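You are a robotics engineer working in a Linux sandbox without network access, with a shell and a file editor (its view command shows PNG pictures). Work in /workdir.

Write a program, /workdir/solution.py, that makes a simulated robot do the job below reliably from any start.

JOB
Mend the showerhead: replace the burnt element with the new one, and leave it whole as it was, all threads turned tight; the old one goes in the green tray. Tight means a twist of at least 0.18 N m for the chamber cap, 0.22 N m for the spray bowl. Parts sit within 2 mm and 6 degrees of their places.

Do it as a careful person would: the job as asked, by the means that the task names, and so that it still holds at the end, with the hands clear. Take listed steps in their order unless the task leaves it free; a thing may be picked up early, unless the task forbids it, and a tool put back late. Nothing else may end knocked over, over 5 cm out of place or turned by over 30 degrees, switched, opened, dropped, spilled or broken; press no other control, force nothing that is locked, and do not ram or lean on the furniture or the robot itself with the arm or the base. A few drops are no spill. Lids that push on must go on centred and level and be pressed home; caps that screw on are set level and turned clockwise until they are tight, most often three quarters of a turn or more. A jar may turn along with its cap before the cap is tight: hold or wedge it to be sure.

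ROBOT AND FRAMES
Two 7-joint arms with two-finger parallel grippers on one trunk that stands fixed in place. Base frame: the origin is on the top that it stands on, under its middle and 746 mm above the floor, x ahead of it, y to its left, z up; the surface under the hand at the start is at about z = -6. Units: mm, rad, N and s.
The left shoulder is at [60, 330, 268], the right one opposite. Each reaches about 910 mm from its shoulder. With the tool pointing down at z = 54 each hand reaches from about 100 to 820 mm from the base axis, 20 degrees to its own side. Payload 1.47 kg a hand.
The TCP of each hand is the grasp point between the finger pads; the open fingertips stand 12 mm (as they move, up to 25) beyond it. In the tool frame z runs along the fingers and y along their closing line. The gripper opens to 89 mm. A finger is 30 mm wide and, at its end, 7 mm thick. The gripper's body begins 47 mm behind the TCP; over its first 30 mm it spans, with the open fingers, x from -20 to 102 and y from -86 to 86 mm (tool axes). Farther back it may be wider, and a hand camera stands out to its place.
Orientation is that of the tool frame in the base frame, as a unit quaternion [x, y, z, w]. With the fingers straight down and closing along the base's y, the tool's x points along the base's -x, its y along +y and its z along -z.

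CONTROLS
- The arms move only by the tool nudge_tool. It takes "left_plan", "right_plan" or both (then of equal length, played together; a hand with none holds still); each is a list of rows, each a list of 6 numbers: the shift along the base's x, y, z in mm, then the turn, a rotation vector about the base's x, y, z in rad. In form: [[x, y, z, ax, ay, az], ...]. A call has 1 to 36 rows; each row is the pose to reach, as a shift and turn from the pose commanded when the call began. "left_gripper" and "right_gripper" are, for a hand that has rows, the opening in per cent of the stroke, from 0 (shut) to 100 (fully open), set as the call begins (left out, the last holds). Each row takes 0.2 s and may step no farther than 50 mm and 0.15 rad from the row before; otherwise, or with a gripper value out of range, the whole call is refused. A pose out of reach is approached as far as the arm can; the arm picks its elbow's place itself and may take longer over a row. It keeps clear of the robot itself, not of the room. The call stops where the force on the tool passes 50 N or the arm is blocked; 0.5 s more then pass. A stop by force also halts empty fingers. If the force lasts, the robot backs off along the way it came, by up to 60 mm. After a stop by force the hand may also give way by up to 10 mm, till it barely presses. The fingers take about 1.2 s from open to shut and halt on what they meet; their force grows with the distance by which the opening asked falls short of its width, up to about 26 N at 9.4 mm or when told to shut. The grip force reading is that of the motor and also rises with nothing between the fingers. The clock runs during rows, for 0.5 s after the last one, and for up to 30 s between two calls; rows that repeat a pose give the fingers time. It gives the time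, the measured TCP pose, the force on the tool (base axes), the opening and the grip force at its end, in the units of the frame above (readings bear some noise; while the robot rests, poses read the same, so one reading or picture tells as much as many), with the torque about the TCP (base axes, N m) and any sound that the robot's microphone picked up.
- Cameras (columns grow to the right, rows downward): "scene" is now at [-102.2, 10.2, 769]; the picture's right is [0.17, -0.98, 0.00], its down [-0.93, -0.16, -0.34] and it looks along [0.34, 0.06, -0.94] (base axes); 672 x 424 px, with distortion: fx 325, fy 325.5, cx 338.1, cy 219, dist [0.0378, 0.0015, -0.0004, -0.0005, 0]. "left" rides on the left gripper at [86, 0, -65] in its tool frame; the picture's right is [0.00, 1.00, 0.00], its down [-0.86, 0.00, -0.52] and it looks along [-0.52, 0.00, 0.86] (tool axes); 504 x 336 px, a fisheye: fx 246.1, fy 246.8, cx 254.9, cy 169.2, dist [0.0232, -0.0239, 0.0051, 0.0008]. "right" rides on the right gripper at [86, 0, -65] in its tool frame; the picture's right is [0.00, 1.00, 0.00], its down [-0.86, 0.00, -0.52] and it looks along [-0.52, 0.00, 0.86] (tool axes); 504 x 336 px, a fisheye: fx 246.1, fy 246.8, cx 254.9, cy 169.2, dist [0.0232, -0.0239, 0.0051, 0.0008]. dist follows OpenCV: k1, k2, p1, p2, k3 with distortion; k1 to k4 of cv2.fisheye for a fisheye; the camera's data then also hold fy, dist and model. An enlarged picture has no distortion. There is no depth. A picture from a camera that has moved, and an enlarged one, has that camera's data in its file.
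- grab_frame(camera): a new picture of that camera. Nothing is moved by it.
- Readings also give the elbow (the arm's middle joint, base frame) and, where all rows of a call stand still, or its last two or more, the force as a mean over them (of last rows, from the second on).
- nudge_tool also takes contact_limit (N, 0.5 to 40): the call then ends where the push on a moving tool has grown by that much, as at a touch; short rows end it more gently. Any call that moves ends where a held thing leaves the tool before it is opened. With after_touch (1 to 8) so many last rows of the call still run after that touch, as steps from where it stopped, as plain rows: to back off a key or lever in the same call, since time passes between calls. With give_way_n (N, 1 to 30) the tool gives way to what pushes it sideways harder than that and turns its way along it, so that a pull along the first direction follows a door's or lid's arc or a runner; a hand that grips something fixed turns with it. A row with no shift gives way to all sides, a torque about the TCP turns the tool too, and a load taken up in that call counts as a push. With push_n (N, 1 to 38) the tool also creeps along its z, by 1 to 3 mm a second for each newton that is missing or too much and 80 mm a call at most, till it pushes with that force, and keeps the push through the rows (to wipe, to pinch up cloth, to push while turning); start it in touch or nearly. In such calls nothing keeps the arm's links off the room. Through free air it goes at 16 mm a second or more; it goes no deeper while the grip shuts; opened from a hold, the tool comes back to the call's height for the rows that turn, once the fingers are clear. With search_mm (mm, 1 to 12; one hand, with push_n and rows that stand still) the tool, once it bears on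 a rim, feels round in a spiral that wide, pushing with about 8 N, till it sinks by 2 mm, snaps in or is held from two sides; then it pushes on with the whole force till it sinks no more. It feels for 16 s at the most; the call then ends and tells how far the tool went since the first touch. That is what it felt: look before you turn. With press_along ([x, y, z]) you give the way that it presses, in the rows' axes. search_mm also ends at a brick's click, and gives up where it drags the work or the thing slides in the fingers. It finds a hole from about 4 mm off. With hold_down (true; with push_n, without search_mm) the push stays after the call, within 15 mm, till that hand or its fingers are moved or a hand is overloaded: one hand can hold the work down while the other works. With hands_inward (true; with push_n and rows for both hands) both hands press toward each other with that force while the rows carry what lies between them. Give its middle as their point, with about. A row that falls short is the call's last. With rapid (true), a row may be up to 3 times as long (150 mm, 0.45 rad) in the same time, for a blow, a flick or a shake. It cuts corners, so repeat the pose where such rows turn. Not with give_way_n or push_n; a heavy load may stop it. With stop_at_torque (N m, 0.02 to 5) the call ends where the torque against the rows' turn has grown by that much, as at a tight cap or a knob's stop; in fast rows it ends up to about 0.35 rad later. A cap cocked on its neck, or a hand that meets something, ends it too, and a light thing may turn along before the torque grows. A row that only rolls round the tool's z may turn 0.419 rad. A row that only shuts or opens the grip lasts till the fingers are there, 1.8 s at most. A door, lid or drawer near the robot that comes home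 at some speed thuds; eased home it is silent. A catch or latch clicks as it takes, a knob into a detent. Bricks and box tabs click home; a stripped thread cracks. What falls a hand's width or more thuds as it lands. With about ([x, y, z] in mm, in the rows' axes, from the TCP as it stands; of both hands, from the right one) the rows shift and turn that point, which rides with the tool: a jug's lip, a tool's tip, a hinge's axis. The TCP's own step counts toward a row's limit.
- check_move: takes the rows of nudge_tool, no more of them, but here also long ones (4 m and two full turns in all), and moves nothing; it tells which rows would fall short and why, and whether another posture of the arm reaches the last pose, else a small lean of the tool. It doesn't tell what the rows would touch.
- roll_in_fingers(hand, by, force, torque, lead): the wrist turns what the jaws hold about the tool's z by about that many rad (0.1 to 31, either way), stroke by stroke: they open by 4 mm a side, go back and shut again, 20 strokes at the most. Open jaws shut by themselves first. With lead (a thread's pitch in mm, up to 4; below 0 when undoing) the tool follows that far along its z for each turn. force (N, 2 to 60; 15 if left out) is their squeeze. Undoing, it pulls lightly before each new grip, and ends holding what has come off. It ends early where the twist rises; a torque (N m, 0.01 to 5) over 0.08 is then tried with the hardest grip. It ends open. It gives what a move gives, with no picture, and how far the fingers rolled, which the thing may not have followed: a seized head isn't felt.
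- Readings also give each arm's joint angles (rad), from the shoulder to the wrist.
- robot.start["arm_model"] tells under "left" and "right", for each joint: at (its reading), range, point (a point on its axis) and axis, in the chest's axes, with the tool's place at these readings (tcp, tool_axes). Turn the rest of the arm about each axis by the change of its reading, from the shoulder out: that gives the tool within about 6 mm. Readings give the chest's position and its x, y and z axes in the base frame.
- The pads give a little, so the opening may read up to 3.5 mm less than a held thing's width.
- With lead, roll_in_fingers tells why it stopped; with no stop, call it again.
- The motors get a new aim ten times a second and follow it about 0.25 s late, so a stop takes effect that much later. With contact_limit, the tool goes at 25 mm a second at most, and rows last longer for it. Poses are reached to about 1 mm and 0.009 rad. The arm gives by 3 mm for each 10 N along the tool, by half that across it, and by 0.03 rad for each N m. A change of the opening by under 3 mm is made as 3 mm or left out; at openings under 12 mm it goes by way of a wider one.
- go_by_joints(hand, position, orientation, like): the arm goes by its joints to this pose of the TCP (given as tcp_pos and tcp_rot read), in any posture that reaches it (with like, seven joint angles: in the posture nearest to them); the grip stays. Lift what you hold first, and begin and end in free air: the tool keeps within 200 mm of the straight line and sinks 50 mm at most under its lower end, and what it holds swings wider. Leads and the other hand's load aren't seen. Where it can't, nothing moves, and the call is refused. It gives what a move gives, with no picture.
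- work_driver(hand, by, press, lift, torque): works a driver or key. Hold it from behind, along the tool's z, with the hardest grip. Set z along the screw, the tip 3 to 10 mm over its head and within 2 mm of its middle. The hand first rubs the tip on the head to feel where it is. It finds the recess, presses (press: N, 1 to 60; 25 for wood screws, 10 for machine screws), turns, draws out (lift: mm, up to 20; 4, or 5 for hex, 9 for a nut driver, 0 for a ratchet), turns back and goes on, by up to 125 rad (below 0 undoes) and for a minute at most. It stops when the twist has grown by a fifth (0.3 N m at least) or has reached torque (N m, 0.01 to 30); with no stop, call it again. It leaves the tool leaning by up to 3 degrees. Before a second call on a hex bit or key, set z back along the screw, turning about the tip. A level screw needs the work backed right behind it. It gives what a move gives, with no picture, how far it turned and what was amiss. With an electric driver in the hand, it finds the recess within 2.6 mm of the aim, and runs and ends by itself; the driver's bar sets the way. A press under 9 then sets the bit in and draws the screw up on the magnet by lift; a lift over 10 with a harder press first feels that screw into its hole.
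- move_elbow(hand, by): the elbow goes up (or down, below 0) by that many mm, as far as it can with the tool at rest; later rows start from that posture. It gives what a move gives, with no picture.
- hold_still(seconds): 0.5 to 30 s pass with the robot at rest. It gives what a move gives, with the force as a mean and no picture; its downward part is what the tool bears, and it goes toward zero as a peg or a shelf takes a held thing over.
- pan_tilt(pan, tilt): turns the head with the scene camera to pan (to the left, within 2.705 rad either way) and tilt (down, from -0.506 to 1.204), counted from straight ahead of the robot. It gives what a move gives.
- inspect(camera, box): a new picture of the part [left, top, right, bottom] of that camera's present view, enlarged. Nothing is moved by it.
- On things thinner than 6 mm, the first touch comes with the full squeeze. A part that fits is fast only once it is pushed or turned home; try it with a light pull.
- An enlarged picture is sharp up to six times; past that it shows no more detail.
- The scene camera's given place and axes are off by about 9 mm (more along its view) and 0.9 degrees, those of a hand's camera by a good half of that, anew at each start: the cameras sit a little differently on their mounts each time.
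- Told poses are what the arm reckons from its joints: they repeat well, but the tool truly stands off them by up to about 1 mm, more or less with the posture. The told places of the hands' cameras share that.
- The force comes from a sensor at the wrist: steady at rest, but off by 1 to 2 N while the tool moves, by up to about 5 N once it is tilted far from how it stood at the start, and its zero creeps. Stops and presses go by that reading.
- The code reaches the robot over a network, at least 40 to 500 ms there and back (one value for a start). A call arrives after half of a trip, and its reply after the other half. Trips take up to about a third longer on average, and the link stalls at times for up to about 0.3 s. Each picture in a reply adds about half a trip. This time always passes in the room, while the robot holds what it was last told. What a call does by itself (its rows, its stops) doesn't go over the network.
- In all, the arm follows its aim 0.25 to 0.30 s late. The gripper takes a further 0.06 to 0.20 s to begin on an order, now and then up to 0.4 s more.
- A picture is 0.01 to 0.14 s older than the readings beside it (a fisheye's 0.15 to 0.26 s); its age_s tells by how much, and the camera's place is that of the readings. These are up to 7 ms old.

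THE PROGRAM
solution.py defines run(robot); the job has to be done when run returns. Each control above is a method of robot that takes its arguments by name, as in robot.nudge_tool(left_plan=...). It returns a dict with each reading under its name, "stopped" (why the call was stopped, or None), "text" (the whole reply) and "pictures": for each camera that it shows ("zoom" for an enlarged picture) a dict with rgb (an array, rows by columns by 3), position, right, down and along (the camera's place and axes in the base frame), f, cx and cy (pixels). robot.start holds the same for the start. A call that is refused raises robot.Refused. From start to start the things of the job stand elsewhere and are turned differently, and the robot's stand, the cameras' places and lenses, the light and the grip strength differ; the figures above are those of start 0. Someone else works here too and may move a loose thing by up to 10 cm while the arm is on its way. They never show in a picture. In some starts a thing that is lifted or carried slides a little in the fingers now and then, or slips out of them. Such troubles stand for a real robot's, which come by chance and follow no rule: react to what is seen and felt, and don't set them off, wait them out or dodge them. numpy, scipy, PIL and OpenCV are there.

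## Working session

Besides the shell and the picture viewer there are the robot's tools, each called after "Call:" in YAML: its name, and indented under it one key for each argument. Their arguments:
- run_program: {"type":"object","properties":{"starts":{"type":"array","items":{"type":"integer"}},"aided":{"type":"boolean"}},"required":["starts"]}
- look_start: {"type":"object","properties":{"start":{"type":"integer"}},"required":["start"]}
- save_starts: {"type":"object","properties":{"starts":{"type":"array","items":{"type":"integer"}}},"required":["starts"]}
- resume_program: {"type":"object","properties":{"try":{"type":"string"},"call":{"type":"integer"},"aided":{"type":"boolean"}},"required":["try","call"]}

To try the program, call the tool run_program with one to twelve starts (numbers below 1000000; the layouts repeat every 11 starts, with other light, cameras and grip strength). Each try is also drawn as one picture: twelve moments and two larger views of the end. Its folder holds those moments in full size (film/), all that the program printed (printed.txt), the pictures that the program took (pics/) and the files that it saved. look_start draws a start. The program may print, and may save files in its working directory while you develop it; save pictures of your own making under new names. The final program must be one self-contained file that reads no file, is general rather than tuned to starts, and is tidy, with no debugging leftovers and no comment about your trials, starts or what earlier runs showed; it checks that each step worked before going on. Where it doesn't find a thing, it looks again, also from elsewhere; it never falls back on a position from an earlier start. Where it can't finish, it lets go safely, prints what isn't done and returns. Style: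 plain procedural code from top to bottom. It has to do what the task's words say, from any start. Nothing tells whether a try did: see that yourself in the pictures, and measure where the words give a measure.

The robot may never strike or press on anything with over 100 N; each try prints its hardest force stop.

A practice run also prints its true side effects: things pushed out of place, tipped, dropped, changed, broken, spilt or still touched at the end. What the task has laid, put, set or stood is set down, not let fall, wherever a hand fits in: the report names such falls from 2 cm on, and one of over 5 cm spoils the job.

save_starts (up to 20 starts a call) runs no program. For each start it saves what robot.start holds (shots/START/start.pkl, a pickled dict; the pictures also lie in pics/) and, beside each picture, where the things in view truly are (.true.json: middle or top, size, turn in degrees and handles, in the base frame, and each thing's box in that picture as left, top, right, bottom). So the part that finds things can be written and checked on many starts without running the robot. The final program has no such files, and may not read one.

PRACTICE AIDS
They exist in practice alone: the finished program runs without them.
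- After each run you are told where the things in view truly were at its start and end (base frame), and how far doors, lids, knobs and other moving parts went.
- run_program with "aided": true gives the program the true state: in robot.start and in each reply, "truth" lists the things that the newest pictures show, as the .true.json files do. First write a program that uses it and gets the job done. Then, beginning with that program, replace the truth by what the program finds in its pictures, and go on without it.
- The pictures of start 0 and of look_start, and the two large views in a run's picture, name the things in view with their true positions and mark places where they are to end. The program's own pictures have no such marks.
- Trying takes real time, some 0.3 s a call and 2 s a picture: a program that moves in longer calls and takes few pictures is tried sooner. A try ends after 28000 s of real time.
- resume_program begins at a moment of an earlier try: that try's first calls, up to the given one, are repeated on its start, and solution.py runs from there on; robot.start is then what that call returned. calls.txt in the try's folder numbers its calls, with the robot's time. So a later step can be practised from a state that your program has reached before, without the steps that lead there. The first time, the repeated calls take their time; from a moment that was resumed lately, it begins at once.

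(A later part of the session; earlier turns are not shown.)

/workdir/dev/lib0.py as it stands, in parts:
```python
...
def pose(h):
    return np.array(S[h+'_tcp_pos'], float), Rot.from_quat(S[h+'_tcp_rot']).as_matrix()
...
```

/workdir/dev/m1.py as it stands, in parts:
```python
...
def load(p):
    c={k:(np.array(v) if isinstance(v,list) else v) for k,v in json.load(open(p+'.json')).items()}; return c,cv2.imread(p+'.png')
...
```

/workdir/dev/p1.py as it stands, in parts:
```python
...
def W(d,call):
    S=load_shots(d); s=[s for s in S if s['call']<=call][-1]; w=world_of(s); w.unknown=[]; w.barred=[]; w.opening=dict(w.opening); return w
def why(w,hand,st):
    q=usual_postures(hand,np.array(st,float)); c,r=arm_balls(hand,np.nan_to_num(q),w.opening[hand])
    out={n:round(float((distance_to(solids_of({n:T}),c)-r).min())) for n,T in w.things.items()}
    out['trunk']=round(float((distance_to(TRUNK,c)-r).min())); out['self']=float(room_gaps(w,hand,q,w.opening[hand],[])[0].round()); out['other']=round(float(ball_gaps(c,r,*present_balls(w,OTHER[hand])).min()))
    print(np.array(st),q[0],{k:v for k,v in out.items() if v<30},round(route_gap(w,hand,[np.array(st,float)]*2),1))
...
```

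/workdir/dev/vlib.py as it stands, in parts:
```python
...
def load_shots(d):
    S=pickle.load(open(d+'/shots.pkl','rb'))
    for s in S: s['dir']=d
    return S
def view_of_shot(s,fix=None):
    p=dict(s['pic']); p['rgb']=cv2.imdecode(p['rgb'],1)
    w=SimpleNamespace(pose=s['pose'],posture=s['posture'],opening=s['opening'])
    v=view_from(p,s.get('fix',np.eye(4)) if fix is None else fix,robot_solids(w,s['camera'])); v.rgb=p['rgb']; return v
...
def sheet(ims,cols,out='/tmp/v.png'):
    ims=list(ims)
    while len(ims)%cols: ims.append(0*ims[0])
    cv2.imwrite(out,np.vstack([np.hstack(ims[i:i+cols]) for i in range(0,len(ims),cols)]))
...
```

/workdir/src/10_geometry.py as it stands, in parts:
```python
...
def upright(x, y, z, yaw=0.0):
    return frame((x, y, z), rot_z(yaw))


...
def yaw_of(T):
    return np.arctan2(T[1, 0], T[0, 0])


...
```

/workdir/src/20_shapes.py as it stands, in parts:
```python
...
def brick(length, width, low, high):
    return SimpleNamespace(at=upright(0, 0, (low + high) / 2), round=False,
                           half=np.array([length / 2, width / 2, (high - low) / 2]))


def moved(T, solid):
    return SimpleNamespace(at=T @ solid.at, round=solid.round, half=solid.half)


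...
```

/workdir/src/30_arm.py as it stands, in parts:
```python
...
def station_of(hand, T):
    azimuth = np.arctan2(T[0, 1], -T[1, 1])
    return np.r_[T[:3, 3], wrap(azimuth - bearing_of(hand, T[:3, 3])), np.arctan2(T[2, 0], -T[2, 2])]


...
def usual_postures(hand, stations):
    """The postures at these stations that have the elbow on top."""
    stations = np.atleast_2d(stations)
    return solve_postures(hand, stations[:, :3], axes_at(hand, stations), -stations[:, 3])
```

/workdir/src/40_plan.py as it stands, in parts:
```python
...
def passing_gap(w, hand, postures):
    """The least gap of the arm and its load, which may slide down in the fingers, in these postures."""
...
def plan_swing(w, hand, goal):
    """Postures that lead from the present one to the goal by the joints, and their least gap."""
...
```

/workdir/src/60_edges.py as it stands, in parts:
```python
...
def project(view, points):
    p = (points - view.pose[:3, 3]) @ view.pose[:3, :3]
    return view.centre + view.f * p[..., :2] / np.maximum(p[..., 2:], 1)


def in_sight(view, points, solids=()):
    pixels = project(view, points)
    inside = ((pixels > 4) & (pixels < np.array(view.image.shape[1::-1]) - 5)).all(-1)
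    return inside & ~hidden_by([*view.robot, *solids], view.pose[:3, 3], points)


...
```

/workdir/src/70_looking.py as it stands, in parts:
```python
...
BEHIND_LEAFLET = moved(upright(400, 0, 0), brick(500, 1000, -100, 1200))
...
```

Call:
run_program:
  starts: [33,40,42,43,44,45,47,48,49,50,51,55]
  aided: true

```text
start 33: the program ran to its end; ended at 833 s after 412 calls; force stops 0; side effects: none; picture: runs/032_start33/film.png
truly, at the start (base frame, mm): showerhead body middle [184.0, 90.0, 27.0], turned -102.0 degrees; new element middle [287.0, 79.0, 27.0], turned -155.0 degrees; spray bowl middle [176.0, 53.0, 85.0], turned -102.0 degrees; green tray top [107.0, -146.0, 0.0], turned -124.0 degrees; showerhead leaflet middle [458.0, 41.0, 128.0], turned -102.0 degrees; small wooden block middle [236.0, -103.0, 3.0], turned -97.0 degrees; tray middle [107.0, -146.0, 10.0], turned -124.0 degrees
truly, at the end (base frame, mm): showerhead body middle [183.0, 89.0, 27.0], turned -102.0 degrees; new element middle [175.0, 52.0, 54.0], turned -103.0 degrees; spray bowl middle [175.0, 51.0, 85.0], turned -102.0 degrees; burnt element middle [104.0, -144.0, 14.0], turned -104.0 degrees; green tray top [106.0, -140.0, 0.0], turned -127.0 degrees
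SLID new element [ 3.62 -0.09 -4.16] 1 500.2
The showerhead is mended.
END new [ 0  1 58]t0 bowl[ 0  0 89]t0 old t 95 (26, 21, 133) (177, 51) cpu 29

start 40: the program ran to its end; ended at 753 s after 371 calls; force stops 0; side effects: none; picture: runs/032_start40/film.png
truly, at the start (base frame, mm): showerhead body middle [165.0, 142.0, 24.0], turned -52.0 degrees; new element middle [104.0, -15.0, 24.0], turned 155.0 degrees; spray bowl middle [189.0, 111.0, 82.0], turned -52.0 degrees; green tray top [74.0, -152.0, -3.0], turned -104.0 degrees; showerhead leaflet middle [388.0, 128.0, 125.0], turned -88.0 degrees; small wooden block middle [213.0, -25.0, 0.0], turned -88.0 degrees
truly, at the end (base frame, mm): showerhead body middle [200.0, 180.0, 24.0], turned -83.0 degrees; new element middle [104.0, -15.0, 24.0], turned 155.0 degrees; spray bowl middle [205.0, 142.0, 88.0], turned -153.0 degrees; green tray top [74.0, -152.0, -3.0], turned -104.0 degrees
The bowl slipped out of the right hand.
SLIP at [206. 141. 135.] now [205.0, 142.0, 88.0] tilt 0 298.3
Stopped: the bowl is nowhere to be seen.
Not done: take off the spray bowl, take off the baffle disc, take off the chamber cap, lay the burnt element in the tray, plug in the new element, screw the chamber cap tight, put back the baffle disc, screw the spray bowl tight.
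END new [-101 -157   31]t0 bowl[ 0  0 95]t0 old t None (32, 27, 107) (164, 50) cpu 58

start 42: the program ran to its end; ended at 1119 s after 599 calls; force stops 0; side effects: none; picture: runs/032_start42/film.png
truly, at the start (base frame, mm): showerhead body middle [122.0, -173.0, 27.0], turned -91.0 degrees; new element middle [229.0, -469.0, 27.0], turned 48.0 degrees; spray bowl middle [121.0, -211.0, 86.0], turned -91.0 degrees; showerhead leaflet middle [433.0, -107.0, 129.0], turned -78.0 degrees; small wooden block middle [209.0, -362.0, 3.0], turned -94.0 degrees
truly, at the end (base frame, mm): showerhead body middle [157.0, -111.0, 27.0], turned -91.0 degrees; new element middle [156.0, -149.0, 54.0], turned 88.0 degrees; baffle disc middle [279.0, -151.0, 5.0], turned -179.0 degrees; chamber cap middle [260.0, -74.0, 24.0], turned -157.0 degrees; spray bowl middle [337.0, -421.0, 41.0], turned 90.0 degrees; burnt element middle [97.0, -527.0, 15.0], turned 70.0 degrees; green tray top [93.0, -525.0, 0.0], turned -87.0 degrees; small wooden block middle [209.0, -362.0, 3.0], turned -94.0 degrees
MOVED cap [-80. -14.] 691.5
Stopped: the cap could not be brought to its place.
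Not done: screw the chamber cap tight, put back the baffle disc, screw the spray bowl tight.
END new [ 0  0 58]t0 bowl[ 181 -272   45]t0 old t 95 (25, 22, 483) (109, 310) cpu 50

start 43: the program ran to its end; ended at 802 s after 450 calls; force stops 0; side effects: none; picture: runs/032_start43/film.png
truly, at the start (base frame, mm): showerhead body middle [147.0, -132.0, 21.0], turned 90.0 degrees; new element middle [140.0, 18.0, 21.0], turned 32.0 degrees; spray bowl middle [147.0, -93.0, 80.0], turned 90.0 degrees; green tray top [193.0, 136.0, -6.0], turned 55.0 degrees; tray middle [193.0, 136.0, 4.0], turned 55.0 degrees
truly, at the end (base frame, mm): showerhead body middle [146.0, -132.0, 21.0], turned 88.0 degrees; new element middle [147.0, -93.0, 48.0], turned -92.0 degrees; baffle disc middle [147.0, -94.0, 94.0], turned 66.0 degrees; chamber cap middle [147.0, -93.0, 70.0], turned 29.0 degrees; spray bowl middle [147.0, -93.0, 80.0], turned 88.0 degrees; burnt element middle [197.0, 138.0, 9.0], turned -56.0 degrees; green tray top [193.0, 136.0, -6.0], turned 55.0 degrees
The showerhead is mended.
END new [ 0  1 58]t0 bowl[ 0  1 90]t0 old t 95 (46, 21, 171) (66, 257) cpu 38

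start 44: the program ran to its end; ended at 819 s after 412 calls; force stops 0; side effects: none; picture: runs/032_start44/film.png
truly, at the start (base frame, mm): showerhead body middle [184.0, 90.0, 26.0], turned -102.0 degrees; new element middle [287.0, 79.0, 26.0], turned -155.0 degrees; spray bowl middle [176.0, 53.0, 85.0], turned -102.0 degrees; green tray top [107.0, -146.0, -1.0], turned -124.0 degrees; showerhead leaflet middle [458.0, 41.0, 128.0], turned -102.0 degrees; small wooden block middle [236.0, -103.0, 2.0], turned -97.0 degrees; tray middle [107.0, -146.0, 9.0], turned -124.0 degrees
truly, at the end (base frame, mm): showerhead body middle [182.0, 90.0, 26.0], turned -102.0 degrees; new element middle [174.0, 53.0, 53.0], turned -102.0 degrees; spray bowl middle [175.0, 53.0, 85.0], turned -103.0 degrees; burnt element middle [105.0, -140.0, 14.0], turned -104.0 degrees; green tray top [107.0, -142.0, -1.0], turned -126.0 degrees
SLID bowl [0.35 0.85 5.5 ] 0 246.2
SLID cap [ 2.82 -0.18  2.3 ] 1 383.1
SLID cap [0.94 0.61 4.24] 0 535.5
The showerhead is mended.
END new [ 0  1 58]t0 bowl[ 1  1 90]t0 old t 95 (32, 21, 133) (171, 51) cpu 30

start 45: the program ran to its end; ended at 915 s after 470 calls; force stops 0; side effects: none; picture: runs/032_start45/film.png
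truly, at the start (base frame, mm): showerhead body middle [159.0, 169.0, 30.0], turned -87.0 degrees; new element middle [149.0, -9.0, 30.0], turned -130.0 degrees; spray bowl middle [162.0, 130.0, 88.0], turned -87.0 degrees; green tray top [42.0, -146.0, 3.0], turned -136.0 degrees; showerhead leaflet middle [465.0, 109.0, 131.0], turned -105.0 degrees; small wooden block middle [224.0, -88.0, 6.0], turned -97.0 degrees
truly, at the end (base frame, mm): showerhead body middle [158.0, 169.0, 30.0], turned -87.0 degrees; spray bowl middle [160.0, 131.0, 88.0], turned -86.0 degrees; burnt element middle [42.0, -148.0, 17.0], turned 111.0 degrees; green tray top [42.0, -146.0, 3.0], turned -136.0 degrees
SLID bowl [ 0.92 -0.46  6.8 ] 2 307.4
The bowl slipped out of the right hand.
SLIP at [ 332. -197.  135.] now [330.0, -261.0, 43.0] tilt 0 740.0
The showerhead is mended.
END new [ 0  1 58]t0 bowl[ 0  0 89]t0 old t 95 (31, 19, 156) (161, 251) cpu 39

start 47: the program ran to its end; ended at 818 s after 437 calls; force stops 0; side effects: none; picture: runs/032_start47/film.png
truly, at the start (base frame, mm): showerhead body middle [125.0, 134.0, 21.0], turned -89.0 degrees; new element middle [141.0, -9.0, 21.0], turned -161.0 degrees; spray bowl middle [126.0, 96.0, 80.0], turned -89.0 degrees; green tray top [9.0, -147.0, -6.0], turned -94.0 degrees; showerhead leaflet middle [460.0, 124.0, 123.0], turned -100.0 degrees; small wooden block middle [204.0, -76.0, -3.0], turned -96.0 degrees
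truly, at the end (base frame, mm): showerhead body middle [125.0, 134.0, 21.0], turned -90.0 degrees; spray bowl middle [125.0, 96.0, 80.0], turned -89.0 degrees; burnt element middle [1.0, -143.0, 9.0], turned 105.0 degrees; green tray top [5.0, -141.0, -6.0], turned -96.0 degrees
The showerhead is mended.
END new [ 0  0 58]t0 bowl[ 0  0 90]t0 old t 95 (19, 22, 285) (100, 243) cpu 35

start 48: the program ran to its end; ended at 871 s after 524 calls; force stops 0; side effects: none; picture: runs/032_start48/film.png
truly, at the start (base frame, mm): showerhead body middle [223.0, 275.0, 25.0], turned -137.0 degrees; new element middle [370.0, -56.0, 25.0], turned -91.0 degrees; spray bowl middle [194.0, 249.0, 83.0], turned -137.0 degrees; green tray top [139.0, -124.0, -2.0], turned -92.0 degrees; showerhead leaflet middle [484.0, 226.0, 126.0], turned -95.0 degrees; small wooden block middle [246.0, 11.0, 1.0], turned -96.0 degrees; tray middle [139.0, -124.0, 8.0], turned -92.0 degrees
truly, at the end (base frame, mm): showerhead body middle [222.0, 275.0, 25.0], turned -138.0 degrees; new element middle [193.0, 249.0, 52.0], turned -138.0 degrees; spray bowl middle [193.0, 250.0, 84.0], turned -137.0 degrees; burnt element middle [142.0, -121.0, 12.0], turned -90.0 degrees; green tray top [139.0, -124.0, -2.0], turned -92.0 degrees
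SLID bowl [ 0.11  0.31 -4.4 ] 0 387.3
The showerhead is mended.
END new [ 0  0 58]t0 bowl[ 0  1 90]t0 old t 95 (50, 21, 413) (174, 85) cpu 51

start 49: the program ran to its end; ended at 744 s after 427 calls; force stops 0; side effects: none; picture: runs/032_start49/film.png
truly, at the start (base frame, mm): showerhead body middle [172.0, 202.0, 26.0], turned -88.0 degrees; new element middle [44.0, 118.0, 26.0], turned -129.0 degrees; spray bowl middle [174.0, 164.0, 84.0], turned -88.0 degrees; green tray top [86.0, -144.0, -1.0], turned -62.0 degrees; showerhead leaflet middle [424.0, 138.0, 127.0], turned -78.0 degrees; small wooden block middle [205.0, -11.0, 2.0], turned -96.0 degrees
truly, at the end (base frame, mm): showerhead body middle [173.0, 203.0, 26.0], turned -88.0 degrees; spray bowl middle [174.0, 164.0, 84.0], turned -85.0 degrees; burnt element middle [83.0, -149.0, 13.0], turned -78.0 degrees; green tray top [86.0, -152.0, -1.0], turned -60.0 degrees
MOVED disc [-0. 71.] 594.1
The showerhead is mended.
END new [ 0  0 58]t0 bowl[ 0 -1 89]t0 old t 95 (23, 22, 354) (114, 226) cpu 31

start 50: the program ran to its end; ended at 1078 s after 606 calls; force stops 0; side effects: none; picture: runs/032_start50/film.png
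truly, at the start (base frame, mm): showerhead body middle [176.0, 152.0, 23.0], turned -60.0 degrees; new element middle [178.0, 2.0, 23.0], turned 89.0 degrees; spray bowl middle [195.0, 118.0, 82.0], turned -60.0 degrees; green tray top [50.0, -175.0, -4.0], turned -119.0 degrees; showerhead leaflet middle [443.0, -52.0, 125.0], turned -92.0 degrees; small wooden block middle [236.0, -142.0, -1.0], turned -93.0 degrees
truly, at the end (base frame, mm): showerhead body middle [175.0, 152.0, 23.0], turned -60.0 degrees; spray bowl middle [194.0, 119.0, 82.0], turned -60.0 degrees; burnt element middle [46.0, -175.0, 11.0], turned -75.0 degrees; green tray top [48.0, -171.0, -4.0], turned -121.0 degrees
SLID cap [1.24 0.37 4.3 ] 1 368.2
SLID cap [-0.34  0.7   4.4 ] 0 639.8
The showerhead is mended.
END new [ 0  0 58]t0 bowl[ 0  0 90]t0 old t 95 (65, 21, 579) (169, 251) cpu 34

start 51: the program ran to its end; ended at 283 s after 171 calls; force stops 0; side effects: none; picture: runs/032_start51/film.png
truly, at the start (base frame, mm): showerhead body middle [165.0, 142.0, 21.0], turned -52.0 degrees; new element middle [104.0, -15.0, 21.0], turned 155.0 degrees; spray bowl middle [189.0, 111.0, 80.0], turned -52.0 degrees; green tray top [74.0, -152.0, -6.0], turned -104.0 degrees; showerhead leaflet middle [388.0, 127.0, 123.0], turned -88.0 degrees; small wooden block middle [213.0, -25.0, -3.0], turned -89.0 degrees
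truly, at the end (base frame, mm): showerhead body middle [200.0, 180.0, 21.0], turned -82.0 degrees; new element middle [104.0, -15.0, 21.0], turned 155.0 degrees; spray bowl middle [205.0, 142.0, 80.0], turned -82.0 degrees; green tray top [74.0, -152.0, -6.0], turned -104.0 degrees
Stopped: the showerhead can not be held by its pipe.
Not done: take off the spray bowl, take off the baffle disc, take off the chamber cap, lay the burnt element in the tray, plug in the new element, screw the chamber cap tight, put back the baffle disc, screw the spray bowl tight.
END new [-101 -157   31]t0 bowl[ 0  0 90]t0 old t None (81, 21, 94) (163, 46) cpu 74

start 55: the program ran to its end; ended at 712 s after 440 calls; force stops 0; side effects: none; picture: runs/032_start55/film.png
truly, at the start (base frame, mm): showerhead body middle [184.0, 90.0, 25.0], turned -102.0 degrees; new element middle [287.0, 79.0, 25.0], turned -155.0 degrees; spray bowl middle [176.0, 53.0, 84.0], turned -102.0 degrees; green tray top [107.0, -146.0, -2.0], turned -124.0 degrees; showerhead leaflet middle [458.0, 41.0, 127.0], turned -102.0 degrees; small wooden block middle [236.0, -103.0, 1.0], turned -97.0 degrees; tray middle [107.0, -146.0, 8.0], turned -124.0 degrees
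truly, at the end (base frame, mm): showerhead body middle [183.0, 90.0, 25.0], turned -103.0 degrees; new element middle [174.0, 53.0, 52.0], turned -102.0 degrees; spray bowl middle [174.0, 53.0, 84.0], turned -100.0 degrees; burnt element middle [105.0, -148.0, 13.0], turned -102.0 degrees; green tray top [107.0, -146.0, -2.0], turned -124.0 degrees
SLID bowl [-0.38  0.31  5.1 ] 1 207.0
MOVED bowl [-64.   5.] 589.9
SLID bowl [-0.12  0.27  5.29] 0 610.4
The showerhead is mended.
END new [ 0  1 58]t0 bowl[ 0  1 90]t0 old t 95 (21, 21, 360) (175, 373) cpu 34
```

```bash
cd /workdir && awk '$2>=660' runs/032_start42/log.txt | grep -vE 'settle|best fit' | cut -c1-170 | head -50; echo; awk '$1>=75' runs/032_start51/log.txt | grep -vE 'settle|best fit' | cut -c1-170 | head -40; cat dev/p1.py
```

```text
343  672.1      > nudge_tool stopped in row 22 (right hand): touch
343  672.1 touch new element 0.74 [ 0.3 -0.2  0.5]
344  674.0 seated new element 0.74 [ 1.3 -2.3  7.1]
347  678.0 SEEN body [-0.23  0.38  0.82] err [-1.24  0.05  0.06] -1.1 tilt 0
348  678.0 SEAT new element [-1.    0.33 -2.65] 0.24
351  684.8 travel right 10 [ 291.42 -253.5    95.23   -0.71    0.  ] True
353  684.8 spot right cap [ 291.42 -253.5 ] 120 [0.76 0.22 0.   0.  ]
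356  691.5 travel right 15 [ 215.34 -230.3   208.35   -0.18    0.35] True
357  691.5 spot right cap [ 210.9  -267.08   53.56] 30 [0.87 0.21 0.19 0.16]
358  691.5 SEEN cap [-79.76 -14.24   0.08] err [-0.34 -0.74 -0.68] -46.6 tilt 0
368  711.1 NO ROUTE left [ 211.66 -267.74   95.23    0.15    0.  ]
373  721.0 swing left False [ 211.66 -267.74   95.23    0.15    0.  ]
375  721.0 SEEN cap [0.31 1.04 0.05] err [-0.03  0.3  -0.72] -52.4 tilt 0
384  741.1 travel left 15 [260.08 -74.55 105.2   -0.46   0.  ] True
385  741.1 HELD cap [-0.    0.2  -0.08] 0.12 true [ 0.66  0.   -0.47] 0
387  749.2      > nudge_tool stopped in row 10 (left hand): touch
387  749.2 set down True 0.28 [-0.1 -0.1  0.5]
390  753.0 SEEN cap [ 0.16 -0.4  -0.26] err [ 0.05  0.09 -0.75] -22.8 tilt 0
393  756.8 travel left 3 [260.05 -74.91  95.23  -0.46   0.  ] True
394  756.8 SEEN cap [ 0.15 -0.21  0.11] err [ 0.19 -0.12 -0.66] -24.5 tilt 0
401  770.5 set down False 40.0 [-0.1  0.  -1.1]
403  775.0 travel left 15 [ 305.23 -284.38  105.1    -0.77   -0.  ] True
404  775.0 HELD cap [-0.38 -0.29 -0.41] 0.16 true [-0.4   0.03 -0.57] 0
406  783.4      > nudge_tool stopped in row 12 (left hand): touch
406  783.4 set down True 0.52 [ 0.2 -0.7  0.3]
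409  787.1 SEEN cap [-0.42  0.   -0.34] err [ 0.45  0.36 -0.59] -0.3 tilt 0
412  790.9 travel left 3 [ 305.45 -284.64   95.23   -0.77    0.  ] True
413  790.9 SEEN cap [0.07 0.01 0.05] err [ 0.52  0.37 -0.72] -2.1 tilt 0
419  803.9 set down False 40.1 [ 0.5 -0.4 -0.3]
421  808.5 travel left 15 [259.86 -74.72 105.6   -0.46   0.  ] True
422  808.5 HELD cap [-0.03  0.36 -0.4 ] 0.36 true [ 1.    0.73 -1.16] 0
425  817.8      > nudge_tool stopped in row 11 (left hand): touch
425  817.8 set down True 0.3 [ 0.3 -0.2  0.1]
428  821.6 SEEN cap [ 0.3   0.12 -0.2 ] err [ 0.03  0.8  -0.67] -21.5 tilt 0
431  825.4 travel left 3 [260.03 -74.2   95.23  -0.46   0.  ] True
432  825.4 SEEN cap [ 0.01 -0.25  0.13] err [ 0.04  0.55 -0.64] -25.1 tilt 0
438  838.2 set down False 40.0 [ 0.  -0.2 -0.6]
440  842.6 travel left 15 [ 305.35 -284.5   105.6    -0.77   -0.  ] True
441  842.6 HELD cap [ 0.01 -0.12 -0.72] 0.68 true [ 0.68  0.41 -0.67] 1
444  852.0      > nudge_tool stopped in row 11 (left hand): touch
444  852.0 set down True 0.92 [ 0.3 -0.7  0.5]
447  855.6 SEEN cap [ 0.01 -0.14 -0.74] err [ 0.49  0.94 -0.59] 1.8 tilt 0
450  859.3 travel left 3 [ 305.49 -285.06   95.23   -0.78    0.  ] True
451  859.3 SEEN cap [ 0.24 -0.07  0.14] err [ 0.73  0.87 -0.63] -0.0 tilt 0
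463  878.5 set down False 40.2 [ 0.1 -0.3 -0.5]
465  883.0 travel left 15 [260.09 -74.52 104.8   -0.46   0.  ] True
466  883.0 HELD cap [ 0.08 -0.02 -0.39] 0.32 true [ 0.6  -0.37 -1.37] 0
470  893.3      > nudge_tool stopped in row 10 (left hand): touch
470  893.3 set down True 0.59 [ 0.2 -0.2  0.2]
473  897.2 SEEN cap [-0.14 -0.21 -0.46] err [-0.12  0.09 -0.64] -23.7 tilt 0

 75  124.1 swing right False [190.75 -79.92 158.58   0.08   0.35]
 76  124.1 spot right block [213.93 -24.6    3.58] 30 [0.99 0.99 0.99 0.99]
 77  124.1 SEEN block [0. 0. 0.] err [-0.27  0.03 -1.78] 0.2 tilt 0
 77  124.1 NO ROUTE left [310. 500. 400.   0.   0.]
 81  131.9 NO ROUTE left [310. 500. 400.   0.   0.]
 81  131.9 site right [17.5  30.31  0.    0.    0.   -0.52] 28.54
 85  146.3 travel right 28 [187.95 111.55 195.27  -0.65   0.  ] True
 86  146.3 SEEN bowl [ 0.56 -0.1  -0.17] err [-0.49  0.45 -1.9 ] -0.7 tilt 0
 94  157.7 shifted 10 [ 0.  -0.8  0. ] -0.02
 97  161.0 SEEN bowl [-0.61 -0.17 -0.54] err [-0.5  -0.4  -2.27] -0.9 tilt 0
100  167.5 NO ROUTE left [310. 500. 400.   0.   0.]
100  167.5 site right [0. 0. 0. 0. 0. 0.] 26.36
101  169.3 NO ROUTE left [310. 500. 400.   0.   0.]
101  169.3 NO ROUTE left [310. 500. 400.   0.   0.]
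102  169.3 spot scene bowl [204.5 141.6] 210 [0.84 0.66 0.55 0.29]
103  169.3 NO ROUTE left [310. 500. 400.   0.   0.]
106  181.5 travel right 31 [180.91  86.63 280.18  -0.12   0.35] True
107  181.5 spot right bowl [204.1  141.94 125.17] 30 [0.9  0.89 0.63 0.48]
108  181.5 SEEN bowl [ 0.58 -0.14  0.19] err [ 0.08 -0.54 -1.54] -0.8 tilt 0
108  181.5 NO ROUTE left [310. 500. 400.   0.   0.]
110  185.9 travel right 3 [181.87  86.12 293.47  -0.12   0.35] True
111  185.9 SEEN bowl [0.31 0.31 0.45] err [ 0.39 -0.23 -1.28] -0.7 tilt 0
112  185.9 pipe [ 0.76  0.01 -0.02 -0.03 -0.04 -0.04]
114  190.3 SEEN body [0. 0. 0.] err [ 0.03 -0.1  -1.73] -0.7 tilt 0
114  190.3 NO ROUTE left [310. 500. 400.   0.   0.]
114  190.3 site right [0. 0. 0. 0. 0. 0.] 27.51
115  192.1 NO ROUTE left [310. 500. 400.   0.   0.]
115  192.1 NO ROUTE left [310. 500. 400.   0.   0.]
116  192.1 spot scene bowl [205.39 141.77] 210 [0.84 0.66 0.55 0.24]
117  192.1 NO ROUTE left [310. 500. 400.   0.   0.]
120  204.1 travel right 31 [180.9   86.62 280.2   -0.12   0.35] True
121  204.1 spot right bowl [204.09 141.94 125.19] 30 [0.9  0.89 0.62 0.39]
122  204.1 SEEN bowl [-0.24 -0.04 -0.07] err [ 0.15 -0.27 -1.8 ] -0.8 tilt 0
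122  204.1 NO ROUTE left [310. 500. 400.   0.   0.]
124  207.7 travel right 3 [181.95  86.39 293.47  -0.12   0.35] True
125  207.7 SEEN bowl [-0.14  0.1   0.13] err [ 0.01 -0.17 -1.6 ] -0.8 tilt 0
126  207.7 pipe [ 0.76  0.07 -0.01 -0.01 -0.02 -0.02]
128  212.8 SEEN body [0. 0. 0.] err [-0.35 -0.04 -1.73] -0.8 tilt 0
128  212.8 NO ROUTE left [310. 500. 400.   0.   0.]
128  212.8 site right [ 0.  0.  0.  0.  0. -0.] 27.1
exec(open('/workdir/dev/vlib.py').read())
def W(d,call):
    S=load_shots(d); s=[s for s in S if s['call']<=call][-1]; w=world_of(s); w.unknown=[]; w.barred=[]; w.opening=dict(w.opening); return w
def why(w,hand,st):
    q=usual_postures(hand,np.array(st,float)); c,r=arm_balls(hand,np.nan_to_num(q),w.opening[hand])
    out={n:round(float((distance_to(solids_of({n:T}),c)-r).min())) for n,T in w.things.items()}
    out['trunk']=round(float((distance_to(TRUNK,c)-r).min())); out['self']=float(room_gaps(w,hand,q,w.opening[hand],[])[0].round()); out['other']=round(float(ball_gaps(c,r,*present_balls(w,OTHER[hand])).min()))
    print(np.array(st),q[0],{k:v for k,v in out.items() if v<30},round(route_gap(w,hand,[np.array(st,float)]*2),1))
if __name__=='__main__':
    w=W('runs/028_start20',377); w.opening['right']=32
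    for z in (105,125,150,185,235): why(w,'right',[118.5,-529.8,z,-1.85,.9])
    for z in (123,150,185,235): why(w,'right',[229.5,-469.6,z,0.05,0])
    w=W('runs/028_start28',31)
    for z in (250,295,350): why(w,'right',[216.8,119.3,z,1.88,0])
    why(w,'right',[171.63,62.26,294.2,-0.12,0.35])
    w=W('runs/028_start29',280)
    for z in (88,110,146,200,250): why(w,'right',[107.1,-17.9,z,1.28,.3])
    for z in (146,200,250): why(w,'right',[217.47,125.09,z,0.47,.3])
```

```bash
cd /workdir && head -12 runs/032_start51/log.txt | cut -c1-200; cat > /tmp/a.py <<'E'
exec(open('/workdir/dev/p1.py').read().split("if __name__")[0])
w=W('runs/032_start51',77)
print(w.pose['left'][:3,3], w.posture['left'], w.things['leaflet'][:3,3], np.degrees(yaw_of(w.things['leaflet'])))
st=station_of('left',w.pose['left']); why(w,'left',st)
for u in ([moved(upright(550, 0, 0), brick(600, 1400, 0, 270))],[moved(w.things['leaflet'], BEHIND_LEAFLET)]):
    w.unknown=u; print(passing_gap(w,'left',w.posture['left'][None]))
    g=usual_postures('left',np.array([310,500,400,0,0.]))[0]; print(passing_gap(w,'left',g[None]), plan_swing(w,'left',g))
P=[]
for f in glob.glob('shots/*/start.pkl'):
    s=pickle.load(open(f,'rb')); P+= [s['left_tcp_pos'],s['right_tcp_pos']]
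P=np.array(P); print(len(P),P.min(0),P.max(0))
E
python3 /tmp/a.py
```

```text
  2    3.0 NO ROUTE left [310. 500. 400.   0.   0.]
  5    8.0 spot scene leaflet (400, 0) 450 [0.81 0.68 0.   0.  ]
  6    8.0 best fit leaflet [0.87 0.82 0.   0.  ]
  6    8.0 SEEN leaflet [0. 0. 0.] err [2.8  6.92 4.86] -0.1 tilt 0
  6    8.0 NO ROUTE left [310. 500. 400.   0.   0.]
  7    8.0 spot scene bowl [200  50] 210 [0.86 0.61 0.59 0.28]
  8    8.0 best fit bowl [0.54 0.54 0.54 0.26]
  8    8.0 NO ROUTE left [310. 500. 400.   0.   0.]
 11   20.0 travel right 31 [168.5   62.23 282.4   -0.13   0.35] True
 12   20.0 best fit bowl [0.62 0.33 0.28 0.08]
 12   20.0 SEEN bowl [0. 0. 0.] err [ 0.41 -5.08 -7.21] -1.0 tilt 0
 12   20.0 NO ROUTE left [310. 500. 400.   0.   0.]
[488.5 420.5 399.8] [ 0.6  -0.12 -0.36  1.67 -0.04  1.58 -2.9 ] [387.34 128.1  -11.73] 1.9227797572673064
[488.5  420.5  399.8    2.93  -0.  ] [ 0.21 -0.11  0.    1.67 -0.    1.58 -2.93] {'self': -inf} -inf
-inf
90.44984860852685 None
-inf
114.73857433354107 None
40 [ 318.8 -407.7  216.2] [557.1 538.8 368.6]
```

```bash
cd /workdir && cat > /tmp/a.py <<'E'
exec(open('/workdir/dev/vlib.py').read())
S=load_shots('/workdir/runs/030_start40')
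ims=[]
for s in S:
    t=s['truth'].get('bowl')
    if t and t['tilt']>100 and s['camera']!='scene':
        v=view_of_shot(s); c=np.array(t['centre'],float)
        if in_sight(v,c[None]).all():
            c0=project(v,c); h=90*v.f/np.linalg.norm(c-v.pose[:3,3]); k=200/h
            im=cv2.warpAffine(v.rgb[...,::-1].copy(),np.array([[k,0,200-k*c0[0]],[0,k,200-k*c0[1]]]),(400,400),flags=cv2.INTER_CUBIC); cv2.putText(im,str(s['call']),(3,14),0,0.5,(0,255,255),1); ims.append((h,im))
print(t); sheet([i for h,i in sorted(ims,key=lambda p:-p[0])][:3],3)
E
python3 /tmp/a.py; grep -h HELD runs/03[02]*/log.txt | awk '{ if ($0 ~ /HELD [a-z ]+ true/ || $0 ~ /HELD [a-z ]+$/) f++; else o++ } END {print "measure fails", f, "ok", o}'
```

```text
{'name': 'spray bowl', 'centre': [322.0, -372.0, 37.0], 'size': [118.0, 118.0, 89.0], 'yaw': -112.0, 'tilt': 163, 'foot_top_z': [-23.0, 97.0]}
measure fails  ok 133
```

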